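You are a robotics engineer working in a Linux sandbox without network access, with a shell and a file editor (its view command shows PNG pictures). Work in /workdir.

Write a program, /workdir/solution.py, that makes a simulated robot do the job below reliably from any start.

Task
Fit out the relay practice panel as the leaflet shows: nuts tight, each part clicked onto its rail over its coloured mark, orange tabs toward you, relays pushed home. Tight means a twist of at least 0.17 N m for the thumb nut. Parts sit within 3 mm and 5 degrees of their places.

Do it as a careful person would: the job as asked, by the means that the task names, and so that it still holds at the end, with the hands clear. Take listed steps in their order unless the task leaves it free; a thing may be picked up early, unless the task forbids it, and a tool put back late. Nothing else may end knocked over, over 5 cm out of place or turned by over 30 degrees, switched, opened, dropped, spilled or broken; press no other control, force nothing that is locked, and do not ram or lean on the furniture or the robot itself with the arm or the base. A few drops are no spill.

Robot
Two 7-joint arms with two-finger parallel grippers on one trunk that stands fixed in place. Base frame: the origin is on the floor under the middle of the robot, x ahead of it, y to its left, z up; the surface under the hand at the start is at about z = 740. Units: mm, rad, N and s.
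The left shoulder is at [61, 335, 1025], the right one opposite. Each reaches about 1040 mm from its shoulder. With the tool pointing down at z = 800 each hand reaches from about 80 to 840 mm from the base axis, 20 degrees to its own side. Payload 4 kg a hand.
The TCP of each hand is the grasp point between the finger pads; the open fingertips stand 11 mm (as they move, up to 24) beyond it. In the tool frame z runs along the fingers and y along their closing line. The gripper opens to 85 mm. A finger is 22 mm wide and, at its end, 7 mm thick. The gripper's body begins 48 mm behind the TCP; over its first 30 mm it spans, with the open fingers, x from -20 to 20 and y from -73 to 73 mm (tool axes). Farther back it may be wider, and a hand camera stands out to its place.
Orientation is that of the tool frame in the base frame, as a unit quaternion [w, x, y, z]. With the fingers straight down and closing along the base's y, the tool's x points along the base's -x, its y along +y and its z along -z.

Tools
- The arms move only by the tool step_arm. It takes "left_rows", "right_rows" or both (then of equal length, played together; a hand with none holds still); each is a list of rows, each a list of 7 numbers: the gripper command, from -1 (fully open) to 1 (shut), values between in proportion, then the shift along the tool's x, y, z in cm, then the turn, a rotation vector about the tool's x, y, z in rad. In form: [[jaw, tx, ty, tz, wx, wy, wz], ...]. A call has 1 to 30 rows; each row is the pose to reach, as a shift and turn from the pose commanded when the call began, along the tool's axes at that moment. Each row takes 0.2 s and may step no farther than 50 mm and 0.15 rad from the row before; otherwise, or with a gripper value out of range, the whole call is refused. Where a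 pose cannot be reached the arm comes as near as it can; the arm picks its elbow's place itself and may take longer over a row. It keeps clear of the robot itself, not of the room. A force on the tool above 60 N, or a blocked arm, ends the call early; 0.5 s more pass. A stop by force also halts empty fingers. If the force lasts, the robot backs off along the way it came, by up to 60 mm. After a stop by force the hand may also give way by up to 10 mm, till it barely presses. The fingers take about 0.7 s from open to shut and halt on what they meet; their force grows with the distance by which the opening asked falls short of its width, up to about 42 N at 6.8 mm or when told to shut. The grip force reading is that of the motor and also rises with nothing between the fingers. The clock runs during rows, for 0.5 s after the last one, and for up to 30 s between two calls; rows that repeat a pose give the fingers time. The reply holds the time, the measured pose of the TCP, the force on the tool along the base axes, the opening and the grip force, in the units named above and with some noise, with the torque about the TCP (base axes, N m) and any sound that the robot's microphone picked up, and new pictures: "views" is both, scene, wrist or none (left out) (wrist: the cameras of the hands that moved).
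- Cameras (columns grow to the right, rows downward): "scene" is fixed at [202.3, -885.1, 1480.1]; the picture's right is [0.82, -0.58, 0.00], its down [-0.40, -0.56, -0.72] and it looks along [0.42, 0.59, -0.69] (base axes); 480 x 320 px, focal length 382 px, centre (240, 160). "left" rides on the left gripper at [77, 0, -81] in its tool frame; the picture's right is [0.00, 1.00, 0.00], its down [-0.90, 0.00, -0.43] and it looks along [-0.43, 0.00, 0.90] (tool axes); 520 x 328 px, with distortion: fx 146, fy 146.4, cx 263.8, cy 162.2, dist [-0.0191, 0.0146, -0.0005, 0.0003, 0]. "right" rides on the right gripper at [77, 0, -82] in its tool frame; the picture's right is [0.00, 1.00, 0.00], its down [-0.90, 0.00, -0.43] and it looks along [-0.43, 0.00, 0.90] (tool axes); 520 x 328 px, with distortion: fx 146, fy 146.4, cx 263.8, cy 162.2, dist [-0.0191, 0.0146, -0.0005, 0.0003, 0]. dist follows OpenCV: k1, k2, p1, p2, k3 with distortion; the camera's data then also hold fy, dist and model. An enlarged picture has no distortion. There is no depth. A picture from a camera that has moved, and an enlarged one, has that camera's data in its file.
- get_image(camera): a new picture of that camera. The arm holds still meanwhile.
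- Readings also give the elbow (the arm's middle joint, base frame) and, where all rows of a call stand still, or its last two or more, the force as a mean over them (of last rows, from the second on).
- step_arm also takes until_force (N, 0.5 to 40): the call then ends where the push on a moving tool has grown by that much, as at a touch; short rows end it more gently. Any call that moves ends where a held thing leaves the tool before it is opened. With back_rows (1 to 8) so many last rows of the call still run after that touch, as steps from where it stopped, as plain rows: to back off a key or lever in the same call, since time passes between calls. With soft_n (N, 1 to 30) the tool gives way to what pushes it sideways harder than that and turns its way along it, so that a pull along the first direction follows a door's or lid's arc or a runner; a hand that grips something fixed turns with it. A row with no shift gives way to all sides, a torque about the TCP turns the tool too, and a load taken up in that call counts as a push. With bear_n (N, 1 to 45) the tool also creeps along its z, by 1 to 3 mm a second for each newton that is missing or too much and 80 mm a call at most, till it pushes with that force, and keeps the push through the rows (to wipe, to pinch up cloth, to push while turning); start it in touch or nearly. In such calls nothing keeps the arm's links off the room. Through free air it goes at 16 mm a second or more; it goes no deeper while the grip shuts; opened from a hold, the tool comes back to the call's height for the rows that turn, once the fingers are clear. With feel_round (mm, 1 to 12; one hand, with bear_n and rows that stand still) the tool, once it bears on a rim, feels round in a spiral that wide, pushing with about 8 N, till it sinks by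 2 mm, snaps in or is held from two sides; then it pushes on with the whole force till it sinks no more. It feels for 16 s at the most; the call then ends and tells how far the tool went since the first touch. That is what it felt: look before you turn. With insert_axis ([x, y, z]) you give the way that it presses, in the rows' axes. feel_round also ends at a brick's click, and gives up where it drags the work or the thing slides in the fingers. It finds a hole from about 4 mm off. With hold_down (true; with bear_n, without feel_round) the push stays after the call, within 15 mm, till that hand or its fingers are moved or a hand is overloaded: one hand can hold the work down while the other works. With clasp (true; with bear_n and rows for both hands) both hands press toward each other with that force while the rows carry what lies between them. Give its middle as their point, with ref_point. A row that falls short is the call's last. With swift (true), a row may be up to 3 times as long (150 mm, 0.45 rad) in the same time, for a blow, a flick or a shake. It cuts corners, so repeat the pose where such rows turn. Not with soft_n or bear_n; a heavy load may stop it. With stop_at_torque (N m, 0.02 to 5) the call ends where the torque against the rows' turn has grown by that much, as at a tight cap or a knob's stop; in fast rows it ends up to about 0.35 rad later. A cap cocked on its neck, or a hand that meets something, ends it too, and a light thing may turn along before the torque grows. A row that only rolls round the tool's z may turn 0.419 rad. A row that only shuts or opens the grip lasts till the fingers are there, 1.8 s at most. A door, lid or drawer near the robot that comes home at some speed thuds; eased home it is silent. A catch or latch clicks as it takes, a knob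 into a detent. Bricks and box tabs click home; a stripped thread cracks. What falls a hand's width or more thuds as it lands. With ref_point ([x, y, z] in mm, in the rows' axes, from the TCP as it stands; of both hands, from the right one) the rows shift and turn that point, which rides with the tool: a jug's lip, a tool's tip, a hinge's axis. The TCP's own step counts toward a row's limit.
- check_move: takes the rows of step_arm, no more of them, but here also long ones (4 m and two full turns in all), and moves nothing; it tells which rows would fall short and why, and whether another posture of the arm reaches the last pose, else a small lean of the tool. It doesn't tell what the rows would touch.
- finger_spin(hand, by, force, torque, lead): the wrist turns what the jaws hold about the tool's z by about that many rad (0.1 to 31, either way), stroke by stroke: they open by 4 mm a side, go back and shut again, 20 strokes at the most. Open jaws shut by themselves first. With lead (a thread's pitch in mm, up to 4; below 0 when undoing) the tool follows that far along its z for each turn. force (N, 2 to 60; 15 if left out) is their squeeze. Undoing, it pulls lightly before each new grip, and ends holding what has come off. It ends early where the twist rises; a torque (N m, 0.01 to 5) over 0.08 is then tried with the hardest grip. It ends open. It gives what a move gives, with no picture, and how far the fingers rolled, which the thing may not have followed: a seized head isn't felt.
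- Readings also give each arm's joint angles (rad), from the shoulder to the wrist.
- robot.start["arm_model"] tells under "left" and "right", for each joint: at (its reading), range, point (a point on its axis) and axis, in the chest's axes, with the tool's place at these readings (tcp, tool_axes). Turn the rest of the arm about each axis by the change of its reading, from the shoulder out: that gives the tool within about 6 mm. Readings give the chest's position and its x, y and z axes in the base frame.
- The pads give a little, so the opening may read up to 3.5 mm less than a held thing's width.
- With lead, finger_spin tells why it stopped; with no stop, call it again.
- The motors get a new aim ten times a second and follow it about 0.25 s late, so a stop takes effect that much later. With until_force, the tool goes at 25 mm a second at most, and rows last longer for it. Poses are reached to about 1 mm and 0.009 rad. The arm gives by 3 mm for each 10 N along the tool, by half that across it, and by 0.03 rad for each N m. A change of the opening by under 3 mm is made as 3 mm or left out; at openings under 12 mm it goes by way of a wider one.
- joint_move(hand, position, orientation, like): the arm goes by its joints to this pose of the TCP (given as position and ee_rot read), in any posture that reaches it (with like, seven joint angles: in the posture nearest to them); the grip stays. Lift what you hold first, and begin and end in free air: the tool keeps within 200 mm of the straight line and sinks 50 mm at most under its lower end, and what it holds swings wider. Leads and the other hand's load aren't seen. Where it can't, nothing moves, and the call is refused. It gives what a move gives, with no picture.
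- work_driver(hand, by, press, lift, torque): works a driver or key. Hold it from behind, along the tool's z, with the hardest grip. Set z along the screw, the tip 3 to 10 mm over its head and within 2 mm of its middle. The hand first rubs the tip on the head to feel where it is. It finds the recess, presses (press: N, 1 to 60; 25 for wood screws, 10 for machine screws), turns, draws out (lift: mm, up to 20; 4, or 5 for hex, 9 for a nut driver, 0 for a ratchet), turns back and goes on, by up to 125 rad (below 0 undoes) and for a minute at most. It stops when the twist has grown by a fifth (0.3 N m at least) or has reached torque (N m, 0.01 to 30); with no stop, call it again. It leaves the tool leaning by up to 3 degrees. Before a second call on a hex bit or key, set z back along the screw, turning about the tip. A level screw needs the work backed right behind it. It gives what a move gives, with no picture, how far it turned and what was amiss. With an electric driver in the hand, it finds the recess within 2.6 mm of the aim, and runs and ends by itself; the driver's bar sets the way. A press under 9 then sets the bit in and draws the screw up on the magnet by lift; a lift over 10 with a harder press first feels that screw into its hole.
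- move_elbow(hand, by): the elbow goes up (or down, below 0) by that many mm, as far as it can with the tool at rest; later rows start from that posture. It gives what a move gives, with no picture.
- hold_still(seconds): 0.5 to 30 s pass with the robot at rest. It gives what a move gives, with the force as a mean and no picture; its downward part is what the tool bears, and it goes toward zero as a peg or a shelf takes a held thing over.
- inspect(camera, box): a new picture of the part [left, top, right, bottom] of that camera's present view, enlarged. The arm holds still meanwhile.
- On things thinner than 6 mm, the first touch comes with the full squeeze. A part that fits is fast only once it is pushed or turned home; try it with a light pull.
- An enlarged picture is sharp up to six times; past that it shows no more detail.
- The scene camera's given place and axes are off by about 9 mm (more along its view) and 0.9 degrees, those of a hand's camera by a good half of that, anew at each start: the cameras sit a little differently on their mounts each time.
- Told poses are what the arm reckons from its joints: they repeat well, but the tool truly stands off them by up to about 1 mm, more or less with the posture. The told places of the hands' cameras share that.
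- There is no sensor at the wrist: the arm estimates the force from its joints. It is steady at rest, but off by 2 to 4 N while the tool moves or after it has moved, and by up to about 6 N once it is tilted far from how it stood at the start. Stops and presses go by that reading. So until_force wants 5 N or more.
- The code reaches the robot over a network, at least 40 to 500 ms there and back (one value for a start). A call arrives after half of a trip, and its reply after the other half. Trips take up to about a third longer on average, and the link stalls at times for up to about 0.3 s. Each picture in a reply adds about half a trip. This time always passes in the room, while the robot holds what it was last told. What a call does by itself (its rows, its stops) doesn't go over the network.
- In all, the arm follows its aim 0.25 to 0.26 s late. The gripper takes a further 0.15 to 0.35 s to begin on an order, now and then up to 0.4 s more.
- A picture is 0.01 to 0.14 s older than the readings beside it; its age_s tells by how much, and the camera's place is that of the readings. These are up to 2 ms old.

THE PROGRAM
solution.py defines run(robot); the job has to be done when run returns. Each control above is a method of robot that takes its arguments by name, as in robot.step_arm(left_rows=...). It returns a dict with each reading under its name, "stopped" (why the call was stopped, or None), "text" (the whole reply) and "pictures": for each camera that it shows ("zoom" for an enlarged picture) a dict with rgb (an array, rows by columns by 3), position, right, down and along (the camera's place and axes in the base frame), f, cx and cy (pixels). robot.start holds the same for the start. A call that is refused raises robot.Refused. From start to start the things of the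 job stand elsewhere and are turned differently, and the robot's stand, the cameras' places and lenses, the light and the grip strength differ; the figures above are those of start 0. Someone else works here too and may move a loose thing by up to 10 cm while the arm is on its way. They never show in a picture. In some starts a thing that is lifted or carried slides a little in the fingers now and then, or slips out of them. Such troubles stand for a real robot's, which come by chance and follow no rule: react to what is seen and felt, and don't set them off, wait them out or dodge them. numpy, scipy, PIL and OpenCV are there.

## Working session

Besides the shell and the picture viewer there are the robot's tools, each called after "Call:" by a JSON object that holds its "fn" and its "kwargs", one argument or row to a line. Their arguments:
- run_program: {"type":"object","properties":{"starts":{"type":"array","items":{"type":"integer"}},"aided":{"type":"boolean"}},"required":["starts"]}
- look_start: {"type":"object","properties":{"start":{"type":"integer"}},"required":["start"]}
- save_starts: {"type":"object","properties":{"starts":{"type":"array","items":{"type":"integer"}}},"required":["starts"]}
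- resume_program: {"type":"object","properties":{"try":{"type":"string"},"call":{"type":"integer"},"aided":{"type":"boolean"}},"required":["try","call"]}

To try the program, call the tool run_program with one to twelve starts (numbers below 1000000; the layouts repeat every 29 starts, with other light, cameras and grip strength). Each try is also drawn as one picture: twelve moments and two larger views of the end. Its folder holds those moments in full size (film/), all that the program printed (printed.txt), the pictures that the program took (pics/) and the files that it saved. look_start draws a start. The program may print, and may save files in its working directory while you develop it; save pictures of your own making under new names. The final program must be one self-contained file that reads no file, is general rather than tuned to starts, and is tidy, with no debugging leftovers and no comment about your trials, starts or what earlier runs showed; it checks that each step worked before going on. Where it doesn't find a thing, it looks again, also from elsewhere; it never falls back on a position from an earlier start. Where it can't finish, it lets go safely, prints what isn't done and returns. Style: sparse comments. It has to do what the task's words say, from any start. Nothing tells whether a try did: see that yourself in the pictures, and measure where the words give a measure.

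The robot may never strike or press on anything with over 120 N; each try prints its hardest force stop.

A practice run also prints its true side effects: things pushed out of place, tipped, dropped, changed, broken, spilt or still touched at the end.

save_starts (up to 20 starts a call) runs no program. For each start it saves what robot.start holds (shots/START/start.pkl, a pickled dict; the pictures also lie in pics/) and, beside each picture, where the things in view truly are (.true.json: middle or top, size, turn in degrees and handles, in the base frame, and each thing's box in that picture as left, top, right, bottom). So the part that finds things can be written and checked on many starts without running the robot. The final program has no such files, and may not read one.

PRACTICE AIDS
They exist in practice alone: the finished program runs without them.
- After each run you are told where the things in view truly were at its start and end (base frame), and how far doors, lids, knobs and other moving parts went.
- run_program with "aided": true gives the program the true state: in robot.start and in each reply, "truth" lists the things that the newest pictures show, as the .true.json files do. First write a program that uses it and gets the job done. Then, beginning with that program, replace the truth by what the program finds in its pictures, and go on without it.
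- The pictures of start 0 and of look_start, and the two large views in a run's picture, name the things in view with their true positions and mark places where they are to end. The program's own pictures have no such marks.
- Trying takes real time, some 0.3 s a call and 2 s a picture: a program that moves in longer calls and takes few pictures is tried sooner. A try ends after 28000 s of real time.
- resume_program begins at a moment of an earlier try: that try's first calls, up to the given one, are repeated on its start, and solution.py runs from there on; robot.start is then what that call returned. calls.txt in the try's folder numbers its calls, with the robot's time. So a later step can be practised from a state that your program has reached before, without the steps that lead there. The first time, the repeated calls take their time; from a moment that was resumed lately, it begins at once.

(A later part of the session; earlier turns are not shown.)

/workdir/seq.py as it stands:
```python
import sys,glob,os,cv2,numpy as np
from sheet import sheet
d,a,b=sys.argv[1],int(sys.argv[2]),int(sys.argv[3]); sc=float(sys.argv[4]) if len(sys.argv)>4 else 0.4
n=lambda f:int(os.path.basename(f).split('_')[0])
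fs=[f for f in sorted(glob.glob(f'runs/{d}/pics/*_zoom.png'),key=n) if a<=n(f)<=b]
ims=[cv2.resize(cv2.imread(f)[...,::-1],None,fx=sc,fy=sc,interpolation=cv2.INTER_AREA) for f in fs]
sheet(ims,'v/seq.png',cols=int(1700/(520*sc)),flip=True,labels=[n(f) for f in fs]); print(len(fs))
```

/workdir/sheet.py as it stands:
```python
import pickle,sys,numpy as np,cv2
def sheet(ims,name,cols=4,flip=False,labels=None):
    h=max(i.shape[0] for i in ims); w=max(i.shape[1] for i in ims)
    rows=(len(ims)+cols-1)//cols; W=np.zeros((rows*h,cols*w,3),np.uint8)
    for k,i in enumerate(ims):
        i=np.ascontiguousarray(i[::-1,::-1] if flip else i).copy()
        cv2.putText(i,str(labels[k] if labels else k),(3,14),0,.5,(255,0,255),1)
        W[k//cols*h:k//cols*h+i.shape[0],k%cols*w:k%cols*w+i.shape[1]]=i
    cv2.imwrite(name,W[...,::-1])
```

```bash
cd /workdir && export OMP_NUM_THREADS=1 && cat meas.py mis.py ends.py; cmp solution.py solution_v11_clean.py.bak; python3 ends.py 045; python3 mis.py 045; ls runs/045_start156 runs/045_start156/film
```

```text
import sys,re,numpy as np
want={'wide black relay base':[(21.2,-49.5)],'narrow black relay base':[(-68.9,-49.5)],'grey relay base':[(68.8,-49.5)],'blue relay base':[(-25.5,-49.5)],
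'circuit breaker':[(-70.9,47.5)],'earth bar':[(66.7,47.5)],'grey terminal block':[(-6.6,47.5),(6.6,47.5)],'blue terminal block':[(19.8,47.5)],'red terminal block':[(-19.8,47.5)]}
names=list(want)
for l in open(sys.argv[1]):
    k,*v=l.split(); v=np.array(v,float).reshape(-1,2)
    nuts=v[:4]; c=nuts.mean(0)
    left=nuts[nuts[:,1]>c[1]].mean(0); right=nuts[nuts[:,1]<c[1]].mean(0)
    x=(right-left)/np.linalg.norm(right-left); y=np.array([-x[1],x[0]])
    out=[]
    for n,p in zip(names,v[4:]):
        q=np.array([(p-c)@x,(p-c)@y]); d=min((q-w for w in want[n]),key=np.linalg.norm); out.append('%+.1f,%+.1f'%tuple(d))
    print(k,' '.join(out))
import sys,glob,os,cv2,numpy as np
from sheet import sheet
pre=sys.argv[1]; ims=[];lab=[]
num=lambda f:int(os.path.basename(f).split('_')[0])
for d in sorted(glob.glob(f'runs/{pre}_start*')):
    c=[l.split() for l in open(d+'/calls.txt') if l[0].isdigit()]; n=[x[-1] for x in c]
    fs=sorted(glob.glob(d+'/pics/*_zoom.png'),key=num); ins=[i for i,x in enumerate(n) if x=='inspect']
    for i in range(80,len(n)-1):
        if not d.endswith("036_start90") and n[i]==n[i+1]=='hold_still' and n[i-1]!='hold_still':
            j=np.searchsorted(ins,i)
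            print(d,i,num(fs[j-1]),' '.join(x[0] for x in n[i-14:i]),'|',' '.join(x[0] for x in n[i:i+14]))
            for k in (j-4,j-3,j-2,j-1,j,j+1,j+2):
                ims.append(cv2.resize(cv2.imread(fs[k])[...,::-1],None,fx=.45,fy=.45,interpolation=cv2.INTER_AREA)); lab.append(f"{d.split('start')[-1]} {num(fs[k])}"+('*' if k==j-1 else ''))
for p in range(0,len(ims),63): sheet(ims[p:p+63],f'v/mis{p//63}.png',cols=7,flip=True,labels=lab[p:p+63])
import sys,glob,cv2
from sheet import sheet
ims=[];lab=[]
for d in sorted(glob.glob(f'runs/{sys.argv[1]}_start*')):
    f=sorted(glob.glob(d+'/film/*.png'))[-1]; i=cv2.imread(f)[...,::-1]; ims.append(i); lab.append(d.split('_')[-1])
print(i.shape); sheet(ims,'v/ends.png',cols=3,labels=lab)
(400, 640, 3)
runs/045_start104 592 647 s s s s s s s s i i s i s i | h h s s i s i s i s i s i s
runs/045_start104 661 712 i s i s j s i s i s s s s s | h h s s s i s i s i s i s s
runs/045_start104 683 735 s i s i s s i s i s s s s s | h h s s s s i s i s i s i s
runs/045_start104 707 763 i s i s i s i s s s s s i s | h h s s s i s i s i s i s s
runs/045_start105 639 685 s i i s s i s s i s i s s s | h h s s s s i s i s i s i s
runs/045_start105 1079 1130 i i s s i s i s i s s s s s | h h s s s i s i s i s i s i
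runs/045_start117 230 266 s s s s i i s s i s s i s i | h h s s i s i s i s i s i s
runs/045_start117 448 497 i s s s i s i s s s s s i s | h h s s s s i s i s i s i s
runs/045_start120 208 237 s i s i s s i s i i s s s s | h h s s s s s i s i i s s s
runs/045_start120 223 253 h s s s s s i s i i s s s s | h h s s s s i s i i s s s s
runs/045_start120 237 269 h h s s s s i s i i s s s s | h h s s s s s i s i i s s s
runs/045_start123 214 251 s s s s i i s s i s s i s i | h h s s s i s i s i s i s i
runs/045_start123 237 275 i s i s i s i s s s s s i s | h h s s s i s i s s i s i s
runs/045_start123 485 539 s i s s i s i s s s s s i s | h h s s s s i s i s i s i s
runs/045_start123 627 681 i i s i s s i s i s s s s s | h h s s s s i s i s i s i s
runs/045_start123 649 704 i s i s i s i s i s s s s s | h h s s s i s i s i s i s s
runs/045_start123 1174 1241 i s j s i s i s s s s s i s | h h s s s i s i s i s i s s
runs/045_start156 605 658 s s s s s s s s i i s i s i | h h s s j s i s i s i s i s
runs/045_start156:
calls.txt
film
film.png
pics
printed.txt
solution.py

runs/045_start156/film:
00_0s.png
01_33s.png
02_88s.png
03_151s.png
04_255s.png
05_359s.png
06_802s.png
07_1189s.png
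08_1507s.png
09_1763s.png
10_2172s.png
11_2533s.png
```

View /workdir/v/ends.png

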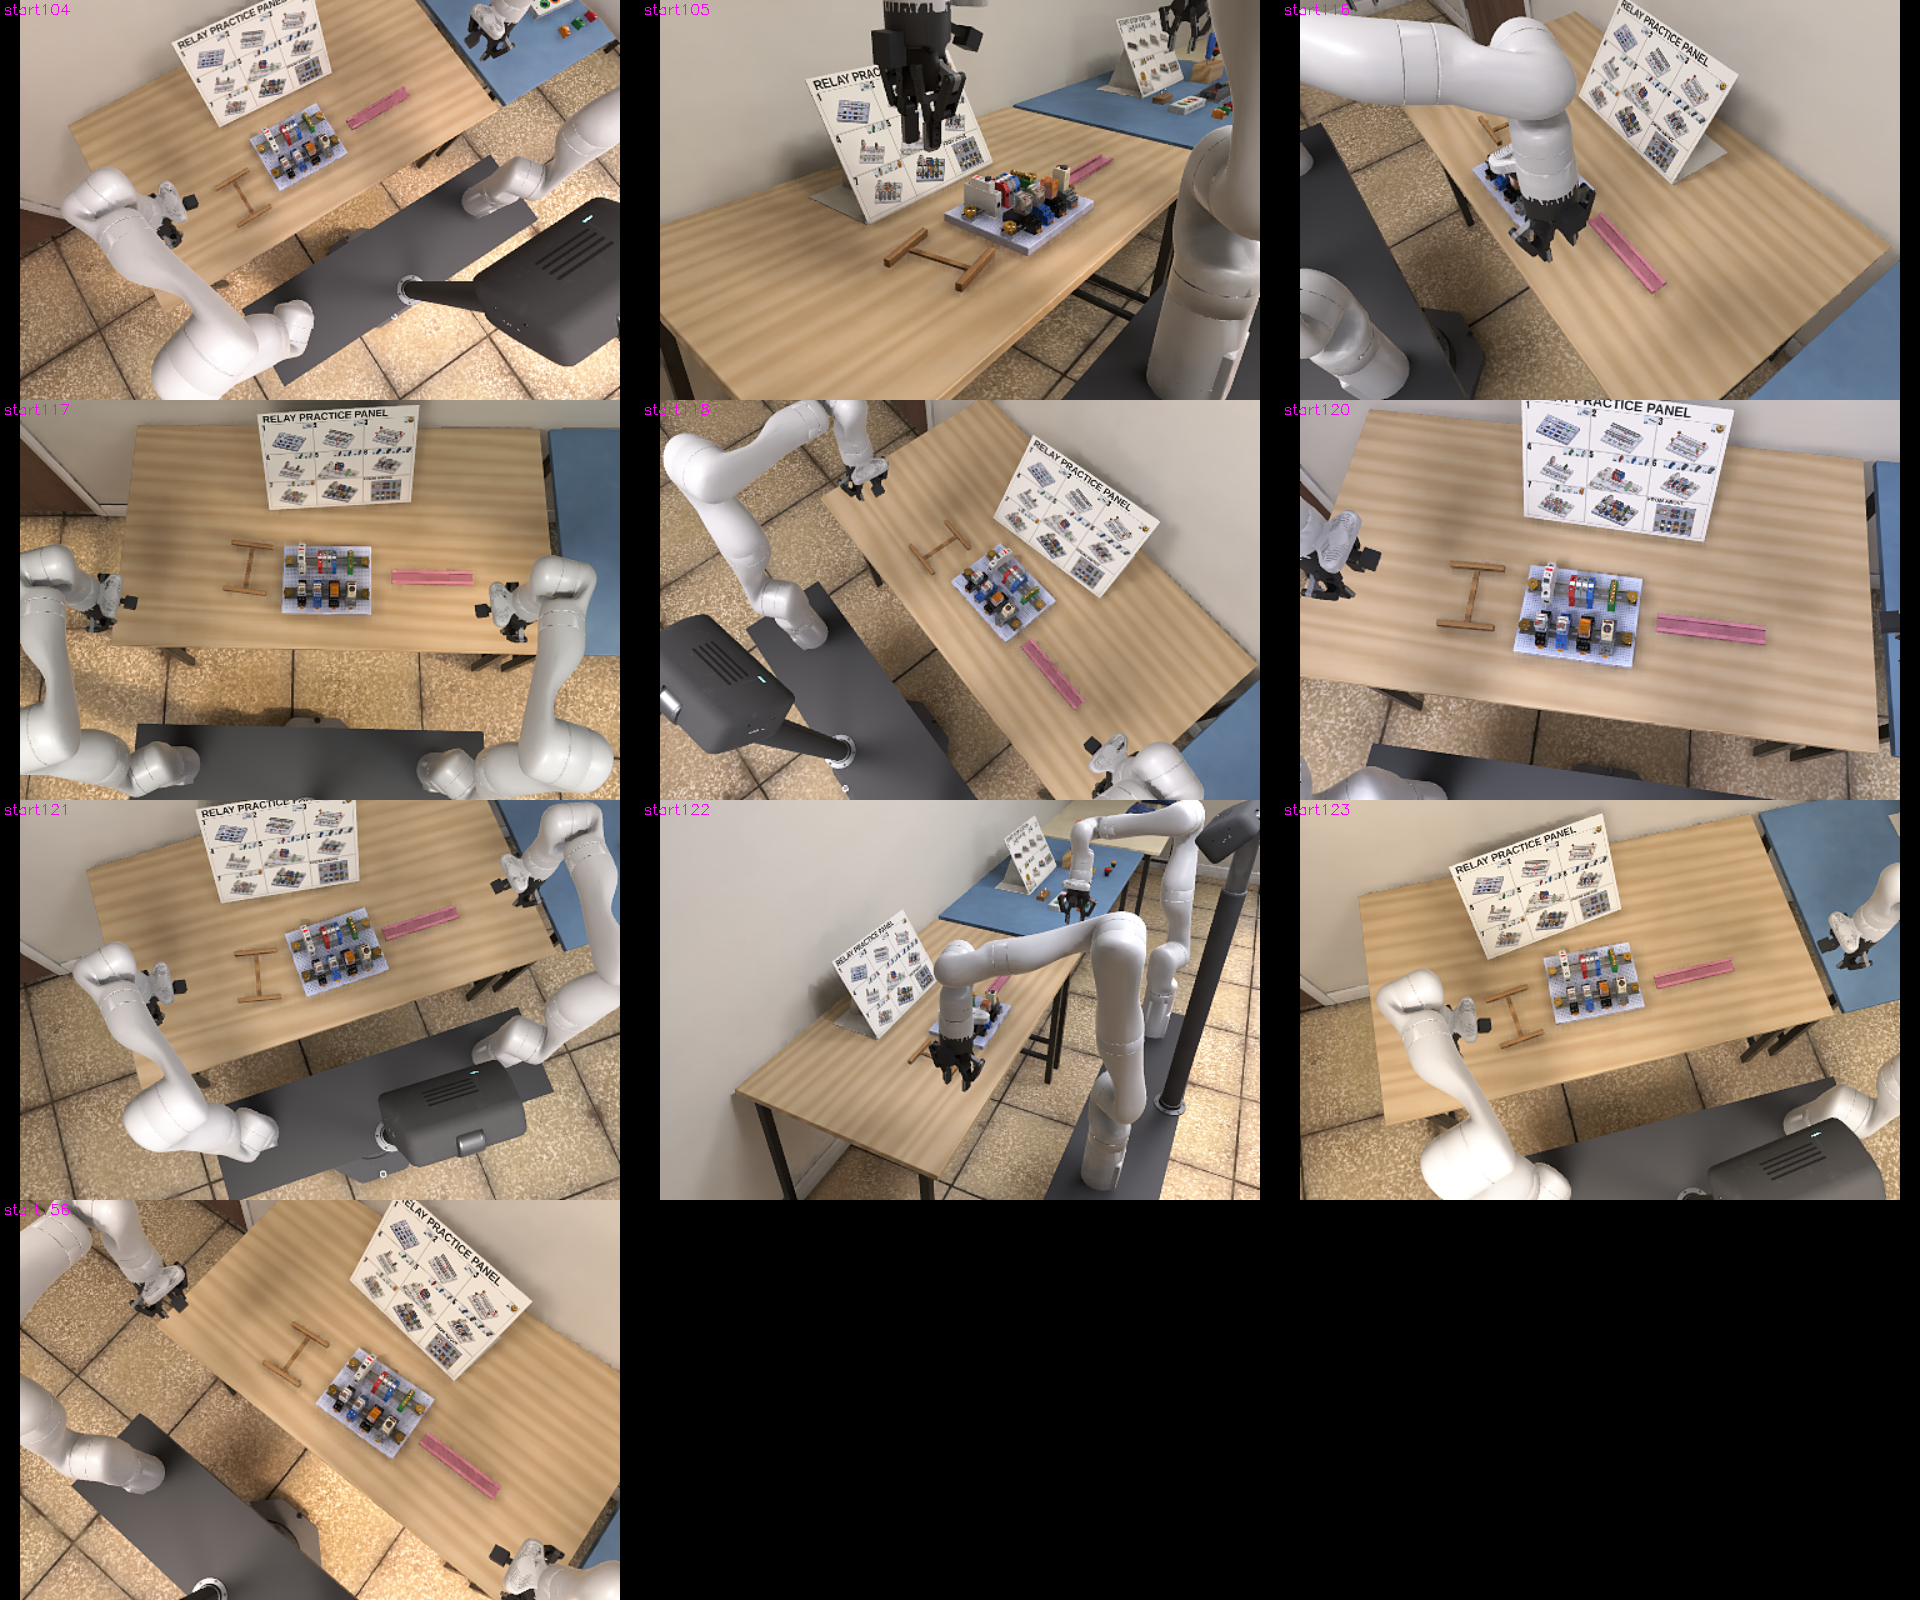

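```bash
cd /workdir && export OMP_NUM_THREADS=1 && cat > v/e045.txt <<'EOF'
156 534 90 627 93 635 -123 541 -126 535 -39 532 50 537 -86 534 7 629 55 634 -81 632 -21 632 -34 631 5
104 464 165 558 164 555 -52 461 -51 459 37 460 126 458 -10 460 83 557 126 555 -10 556 63 556 37 557 76
105 524 -9 430 -11 520 207 426 205 425 76 424 165 426 29 424 122 521 169 523 33 522 93 522 80 521 119
116 570 15 476 11 485 -205 579 -201 478 -118 475 -29 480 -165 476 -72 572 -23 nan nan 574 -87 575 -113 574 -74
117 621 -147 620 69 526 69 527 -147 524 -60 523 29 524 -107 524 -14 620 31 621 -105 621 -33 621 -59 621 -20
118 541 -23 627 197 635 -19 534 193 535 64 532 153 537 17 534 110 629 159 634 23 631 95 632 69 631 108
120 433 -16 527 -16 529 200 435 200 431 71 432 160 430 24 431 117 529 162 527 26 528 98 528 72 528 111
121 528 -131 431 84 525 85 434 -132 430 -45 428 44 431 -92 429 1 525 47 528 -89 527 -29 527 -42 526 -3
122 585 -207 674 11 580 9 679 -205 580 -121 578 -32 581 -167 579 -75 675 -27 678 -163 676 -91 677 -117 676 -78
123 628 204 620 -12 534 207 526 -9 526 79 530 167 524 32 528 125 627 166 621 30 624 102 623 76 625 115
EOF
python3 meas.py v/e045.txt; cat > /tmp/l.py <<'EOF'
import sys,glob,os,cv2
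sys.path.insert(0,'/workdir')
from sheet import sheet
num=lambda f:int(os.path.basename(f).split('_')[0])
ims=[];lab=[]
for d in sorted(glob.glob('/workdir/runs/045_start*')):
    fs=sorted(glob.glob(d+'/pics/*_zoom.png'),key=num)
    for f in fs[-2:]:
        ims.append(cv2.resize(cv2.imread(f)[...,::-1],None,fx=.9,fy=.9,interpolation=cv2.INTER_AREA)); lab.append(d.split('start')[-1])
sheet(ims,'/workdir/v/last1.png',cols=4,flip=True,labels=lab)
EOF
python3 /tmp/l.py
```

```text
156 -0.4,-0.5 +0.6,-0.4 -1.0,-0.1 +0.3,+0.1 +1.0,-0.3 -0.5,-0.0 -0.4,+0.1 -0.7,-0.4 -0.1,-0.0
104 -1.0,-0.7 +0.1,-1.0 -1.6,-1.1 -0.3,-0.4 +0.7,-1.0 -0.8,-1.1 -0.5,-1.1 -0.9,-0.7 -0.4,-0.3
105 -0.1,-0.9 +1.0,-0.3 -0.7,-0.8 +0.6,-1.0 +0.8,-0.2 -0.8,-0.7 -0.7,-0.6 -0.9,-0.8 -0.3,-1.1
116 -0.3,-0.9 +0.8,-0.2 -0.8,-0.9 +0.4,-1.0 +0.8,-0.0 +nan,+nan +0.5,-0.7 +0.2,-0.8 +0.8,-0.2
117 -0.4,-0.1 +0.7,-0.7 -1.0,-0.3 +0.3,+0.1 +1.1,-0.7 -0.5,-0.3 +0.8,+0.0 +0.4,-0.1 +1.0,+0.1
118 +0.1,-0.5 +1.1,-0.4 -0.5,-0.2 +0.8,+0.1 +0.5,-0.3 -1.0,-0.0 +0.2,-0.5 -0.2,-0.4 +0.4,-0.0
120 +0.3,-0.3 +1.4,-0.1 -0.3,-0.9 +1.0,-0.7 +0.5,-0.2 -1.1,-0.9 +0.2,-0.6 -0.2,-0.3 +0.4,-0.7
121 -0.4,-0.3 +0.7,-1.1 -1.0,+0.1 +0.3,-0.7 +1.0,-1.0 -0.5,+0.1 -0.4,-0.1 -0.6,-0.3 -0.1,-0.7
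122 +0.6,-0.5 +1.7,-0.5 -0.9,-0.6 +1.3,-0.5 +1.0,-0.4 -0.6,-0.5 +0.7,-0.9 +0.3,-0.5 +0.9,-0.5
123 -0.8,-0.8 +1.2,-0.0 -1.4,-1.0 -0.2,-0.5 +0.6,-0.1 -0.9,-1.0 +0.4,-0.7 -0.0,-0.7 +0.5,-0.2
```

View /workdir/v/last1.png

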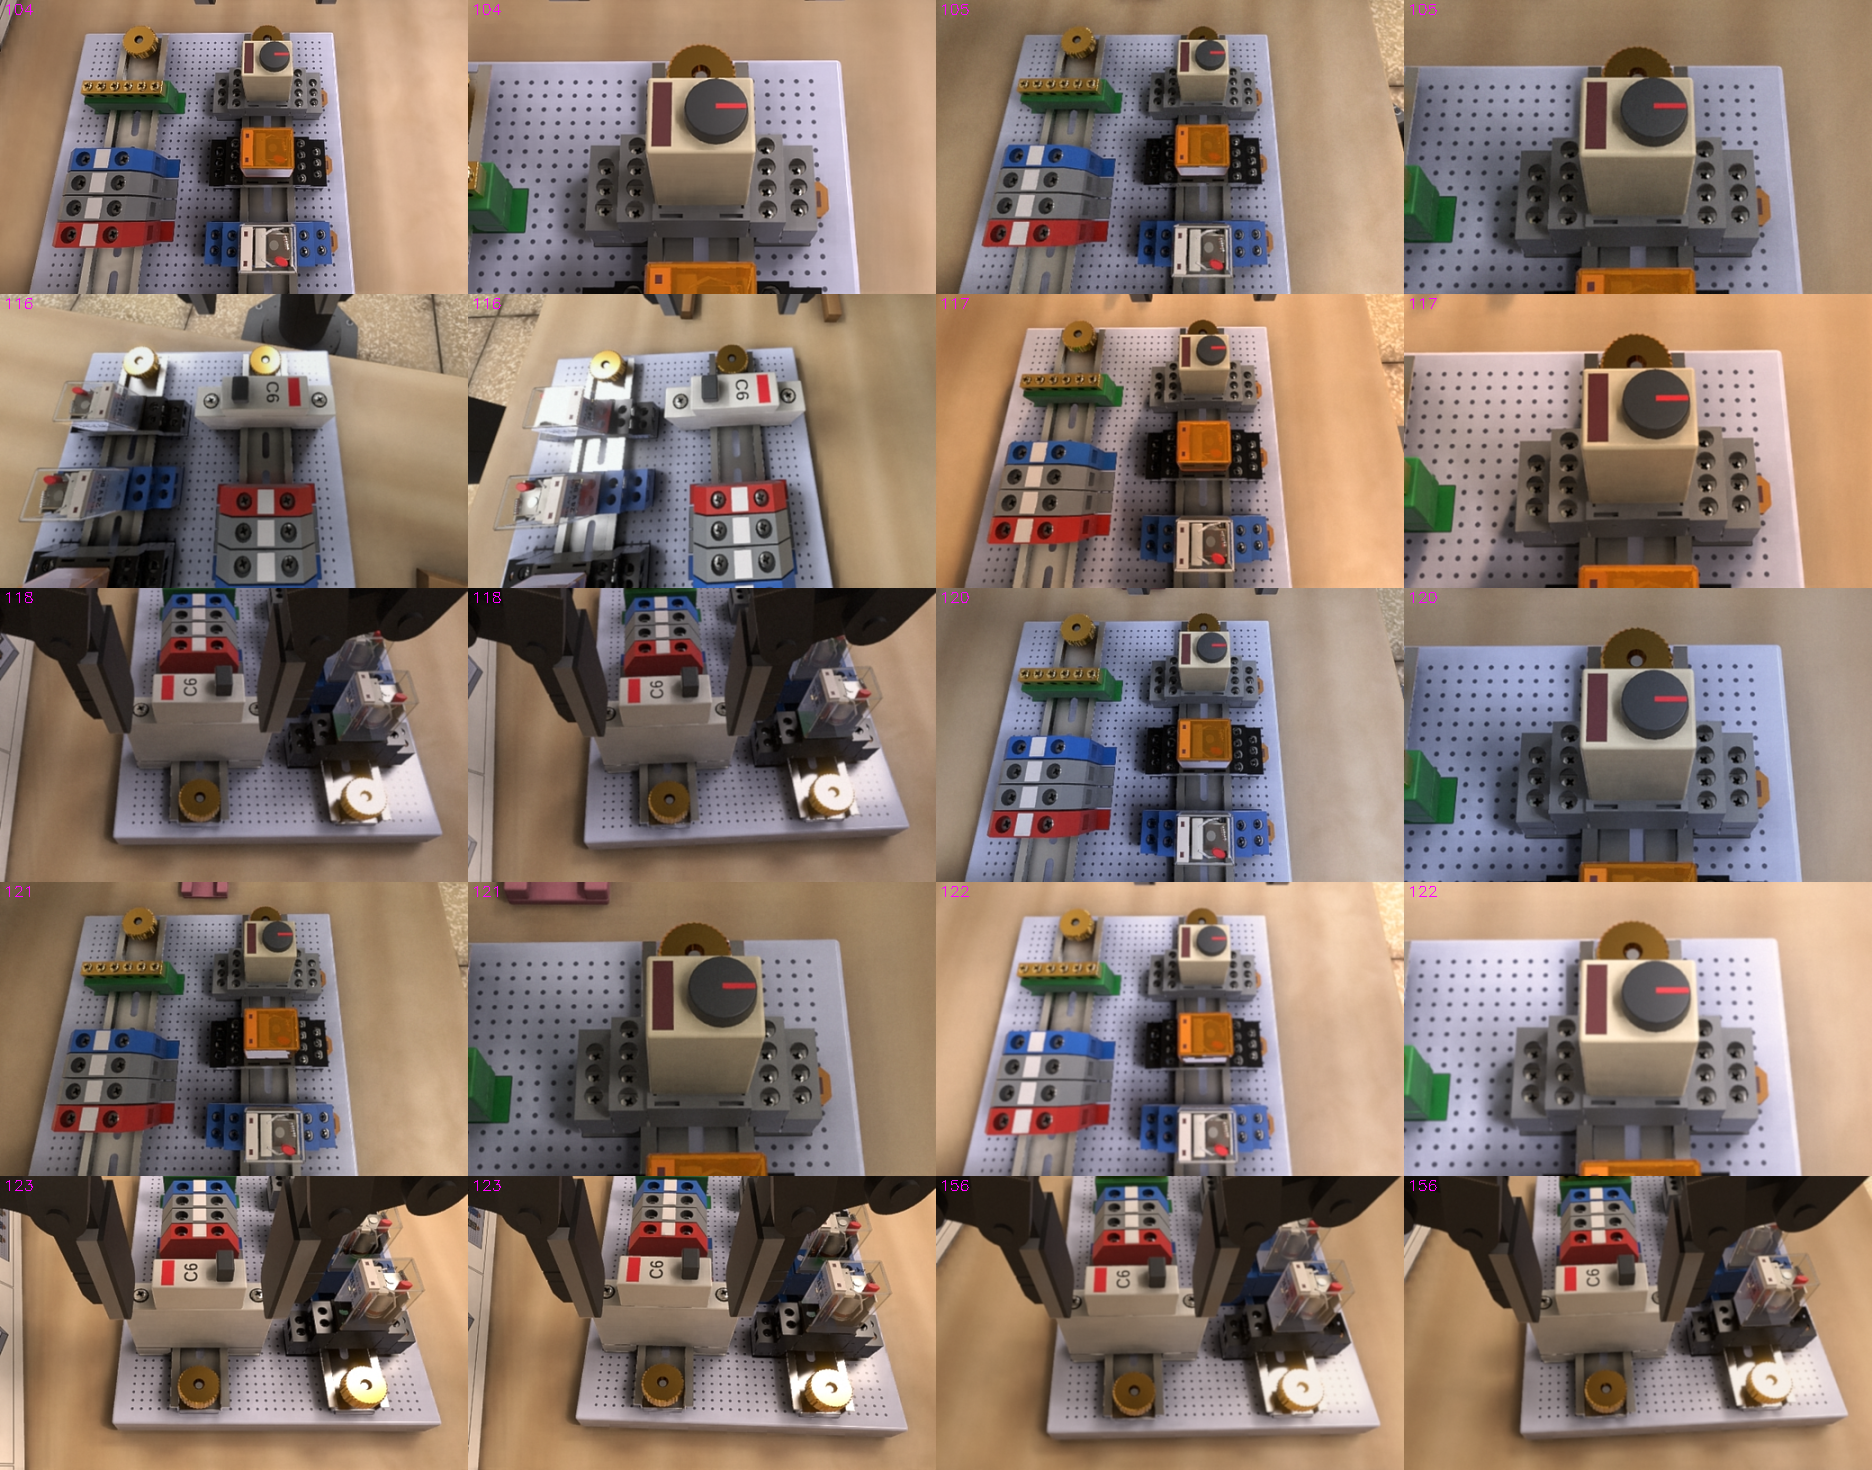

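View /workdir/v/mis0.png

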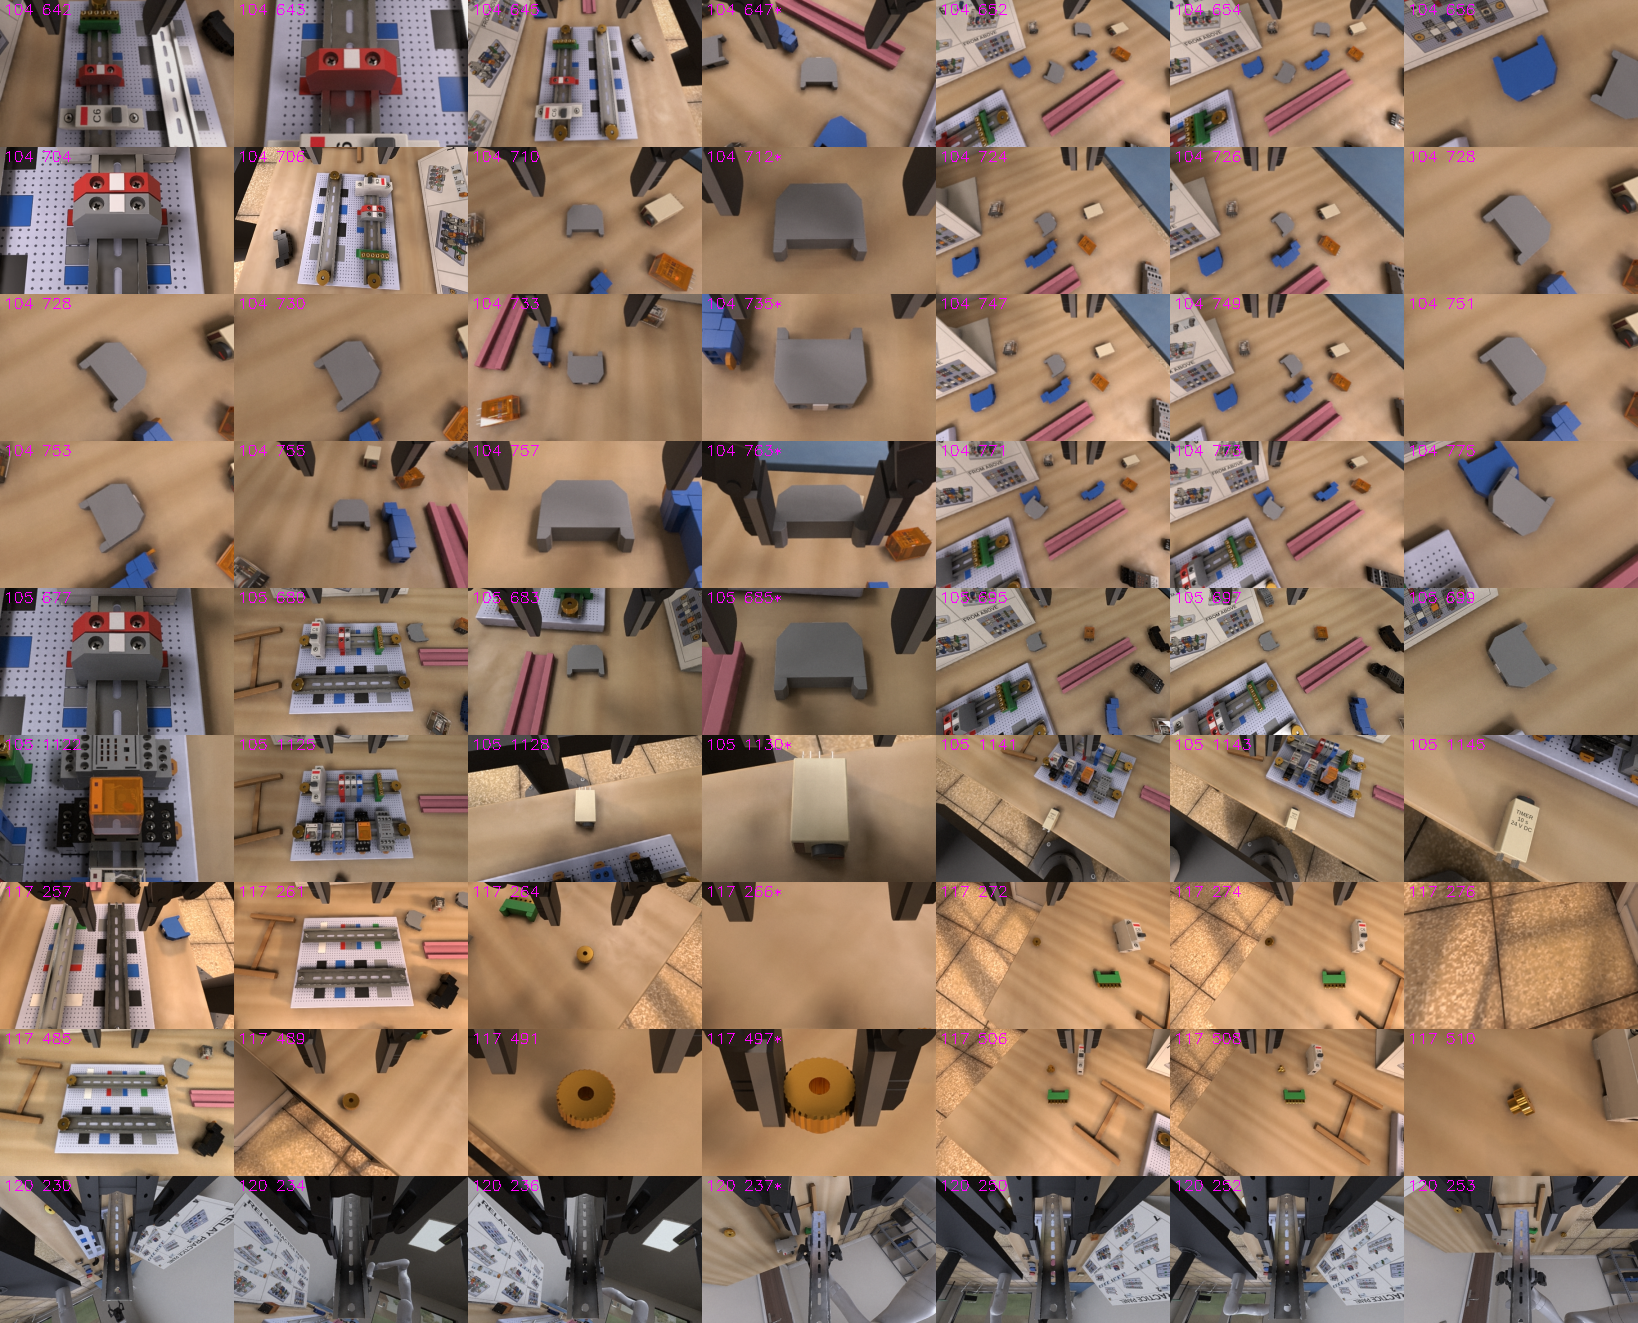

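View /workdir/v/mis1.png

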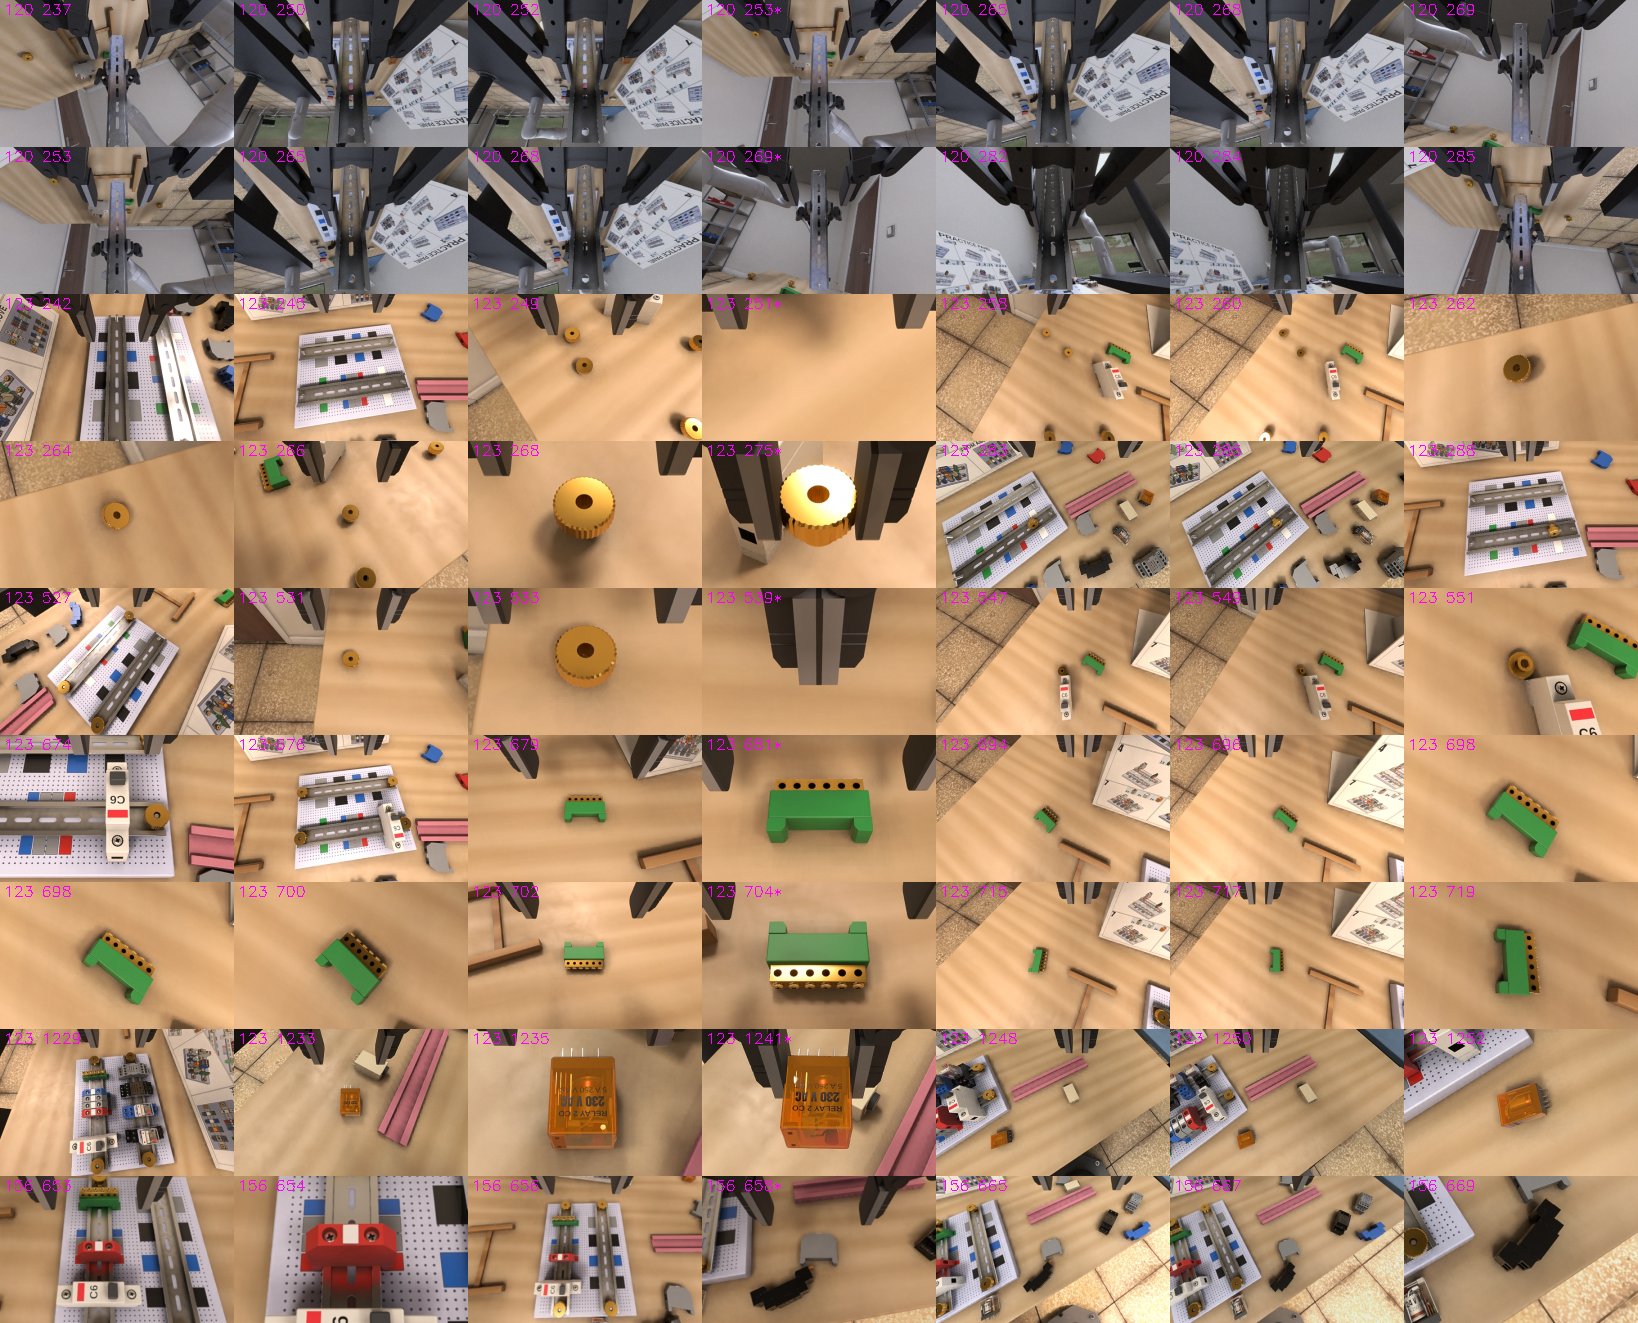

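```bash
cd /workdir && export OMP_NUM_THREADS=1; sed -n 175,275p runs/045_start120/calls.txt | awk '{printf "%s:%s:%s ", $1,$2,substr($NF,1,4)}'; echo; python3 seq.py 045_start120 205 320 0.55; cp v/seq.png v/seq1.png; ls runs/045_start116/pics | grep zoom.png | sort -n | tail -12 | tr '\n' ' '; python3 seq.py 045_start116 1105 1140 0.8
```

```text
175:293.7:insp 176:294.2:insp 177:295.8:step 178:296.7:step 179:299.0:step 180:300.7:step 181:302.6:step 182:302.8:insp 183:303.3:insp 184:310.3:step 185:312.1:step 186:312.3:insp 187:318.8:step 188:318.9:insp 189:320.6:step 190:320.8:insp 191:323.5:step 192:324.8:step 193:327.0:step 194:328.2:step 195:330.7:step 196:330.9:insp 197:337.3:step 198:337.4:insp 199:345.3:step 200:346.2:step 201:346.4:insp 202:350.9:step 203:351.1:insp 204:352.0:insp 205:353.4:step 206:354.9:step 207:356.8:step 208:358.7:step 209:359.9:hold 210:361.0:hold 211:362.5:step 212:364.0:step 213:365.5:step 214:370.2:step 215:376.9:step 216:377.1:insp 217:381.9:step 218:382.1:insp 219:383.0:insp 220:384.2:step 221:385.7:step 222:387.3:step 223:389.0:step 224:390.2:hold 225:391.4:hold 226:393.0:step 227:394.3:step 228:398.9:step 229:400.4:step 230:400.6:insp 231:407.4:step 232:407.6:insp 233:408.5:insp 234:409.7:step 235:411.2:step 236:413.0:step 237:414.9:step 238:416.2:hold 239:417.3:hold 240:418.8:step 241:420.3:step 242:421.8:step 243:428.4:step 244:434.2:step 245:434.4:insp 246:439.2:step 247:439.4:insp 248:440.3:insp 249:444.8:step 250:452.5:step 251:454.4:step 252:455.9:step 253:459.6:step 254:461.1:step 255:463.0:step 256:464.7:step 257:464.9:insp 258:466.8:step 259:467.0:insp 260:472.5:step 261:472.7:insp 262:474.3:step 263:474.5:insp 264:476.9:step 265:478.2:step 266:479.8:step 267:481.1:step 268:483.4:step 269:483.6:insp 270:491.1:step 271:493.2:step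 272:493.4:insp 273:493.9:insp 274:495.7:step 275:497.8:step 
30
1118_zoom.png 1119_zoom.png 1126_zoom.png 1127_zoom.png 1132_zoom.png 1133_zoom.png 1136_zoom.png 1137_zoom.png 1152_zoom.png 1153_zoom.png 1155_zoom.png 1163_zoom.png 12
```

View /workdir/v/seq1.png

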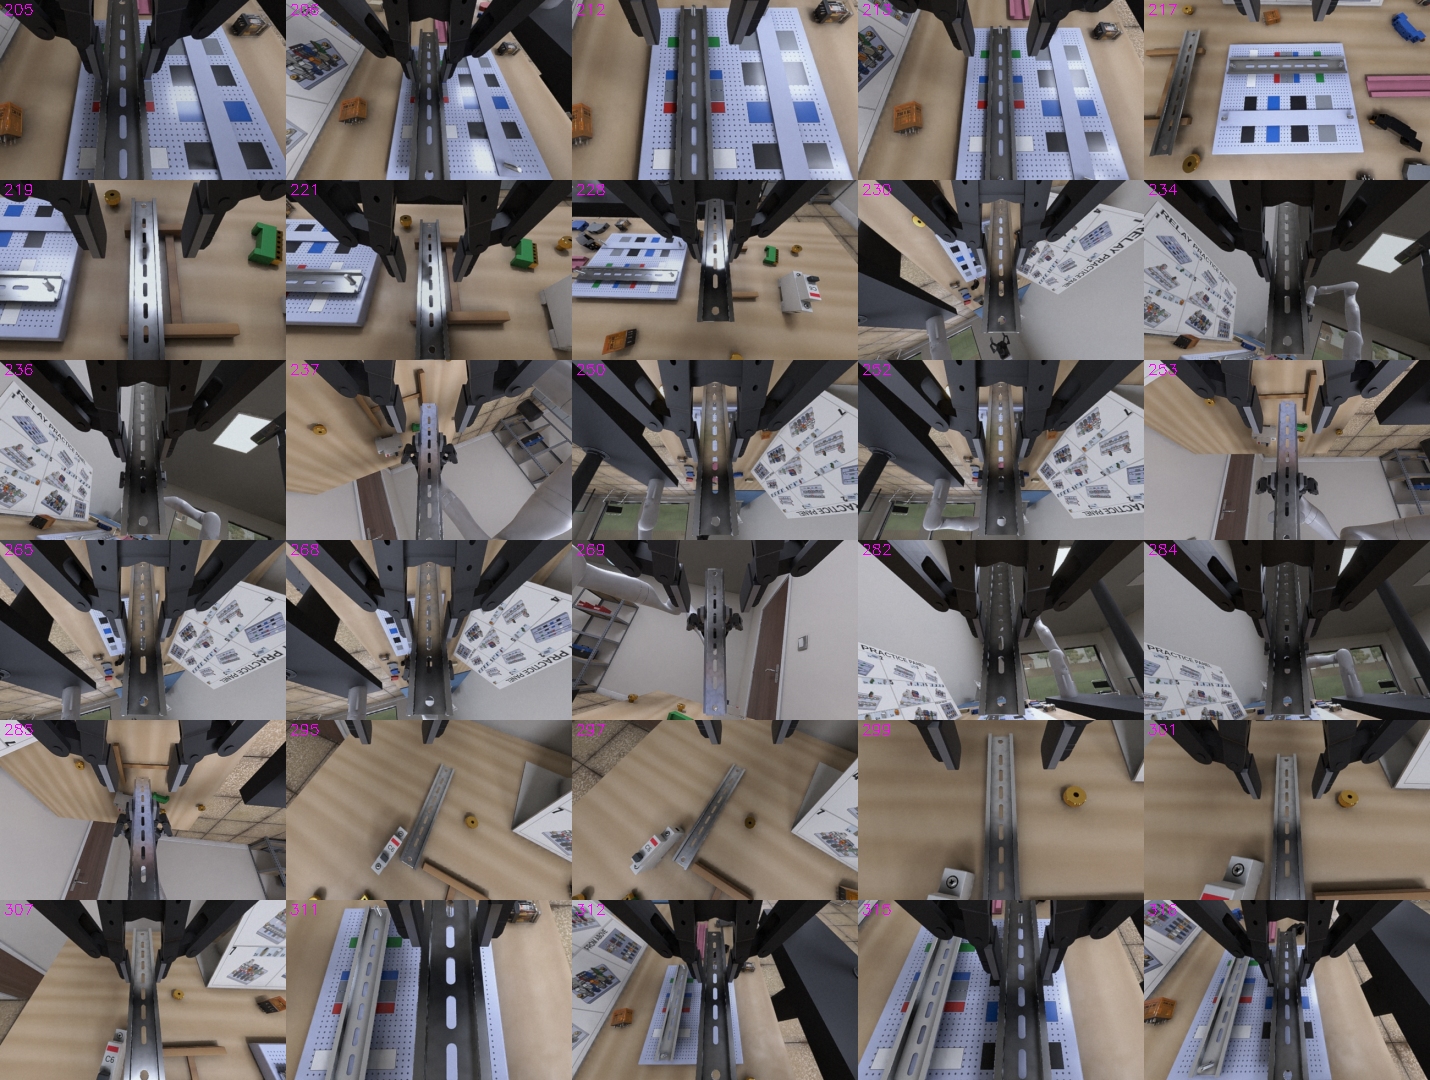

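View /workdir/v/seq.png

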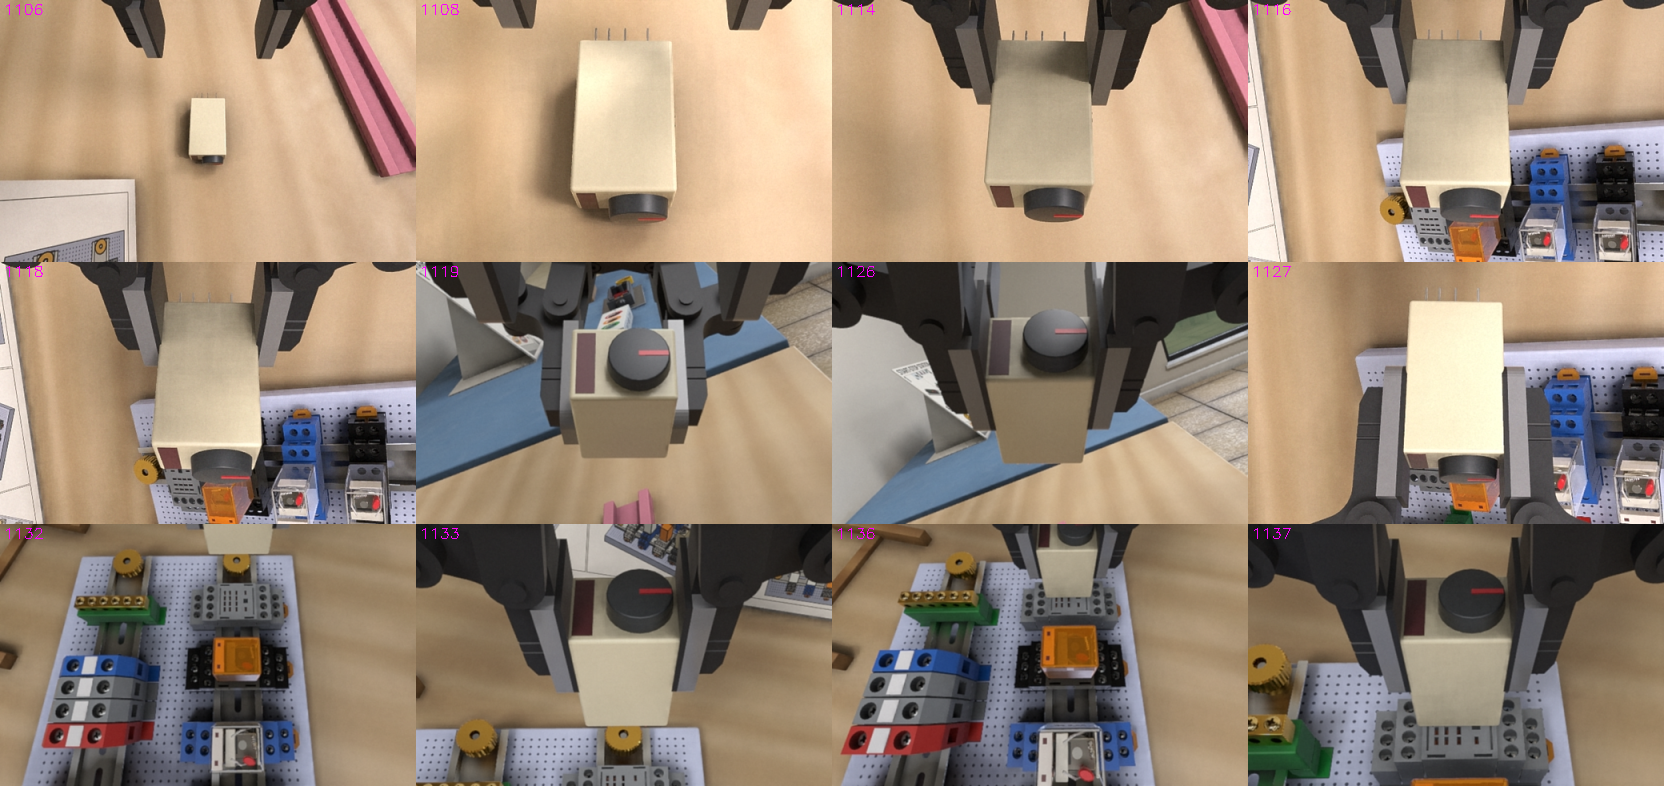

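```bash
cd /workdir && export OMP_NUM_THREADS=1 && python3 seq.py 045_start116 1150 1156 1.0 && cat > solution.py <<'EOF'
def run(robot):
    s = robot.start
    print(s["text"][:900])
    for cam in ("left", "right"):
        robot.inspect(camera=cam, box=[170, 40, 360, 160])
EOF
```

```text
3
```

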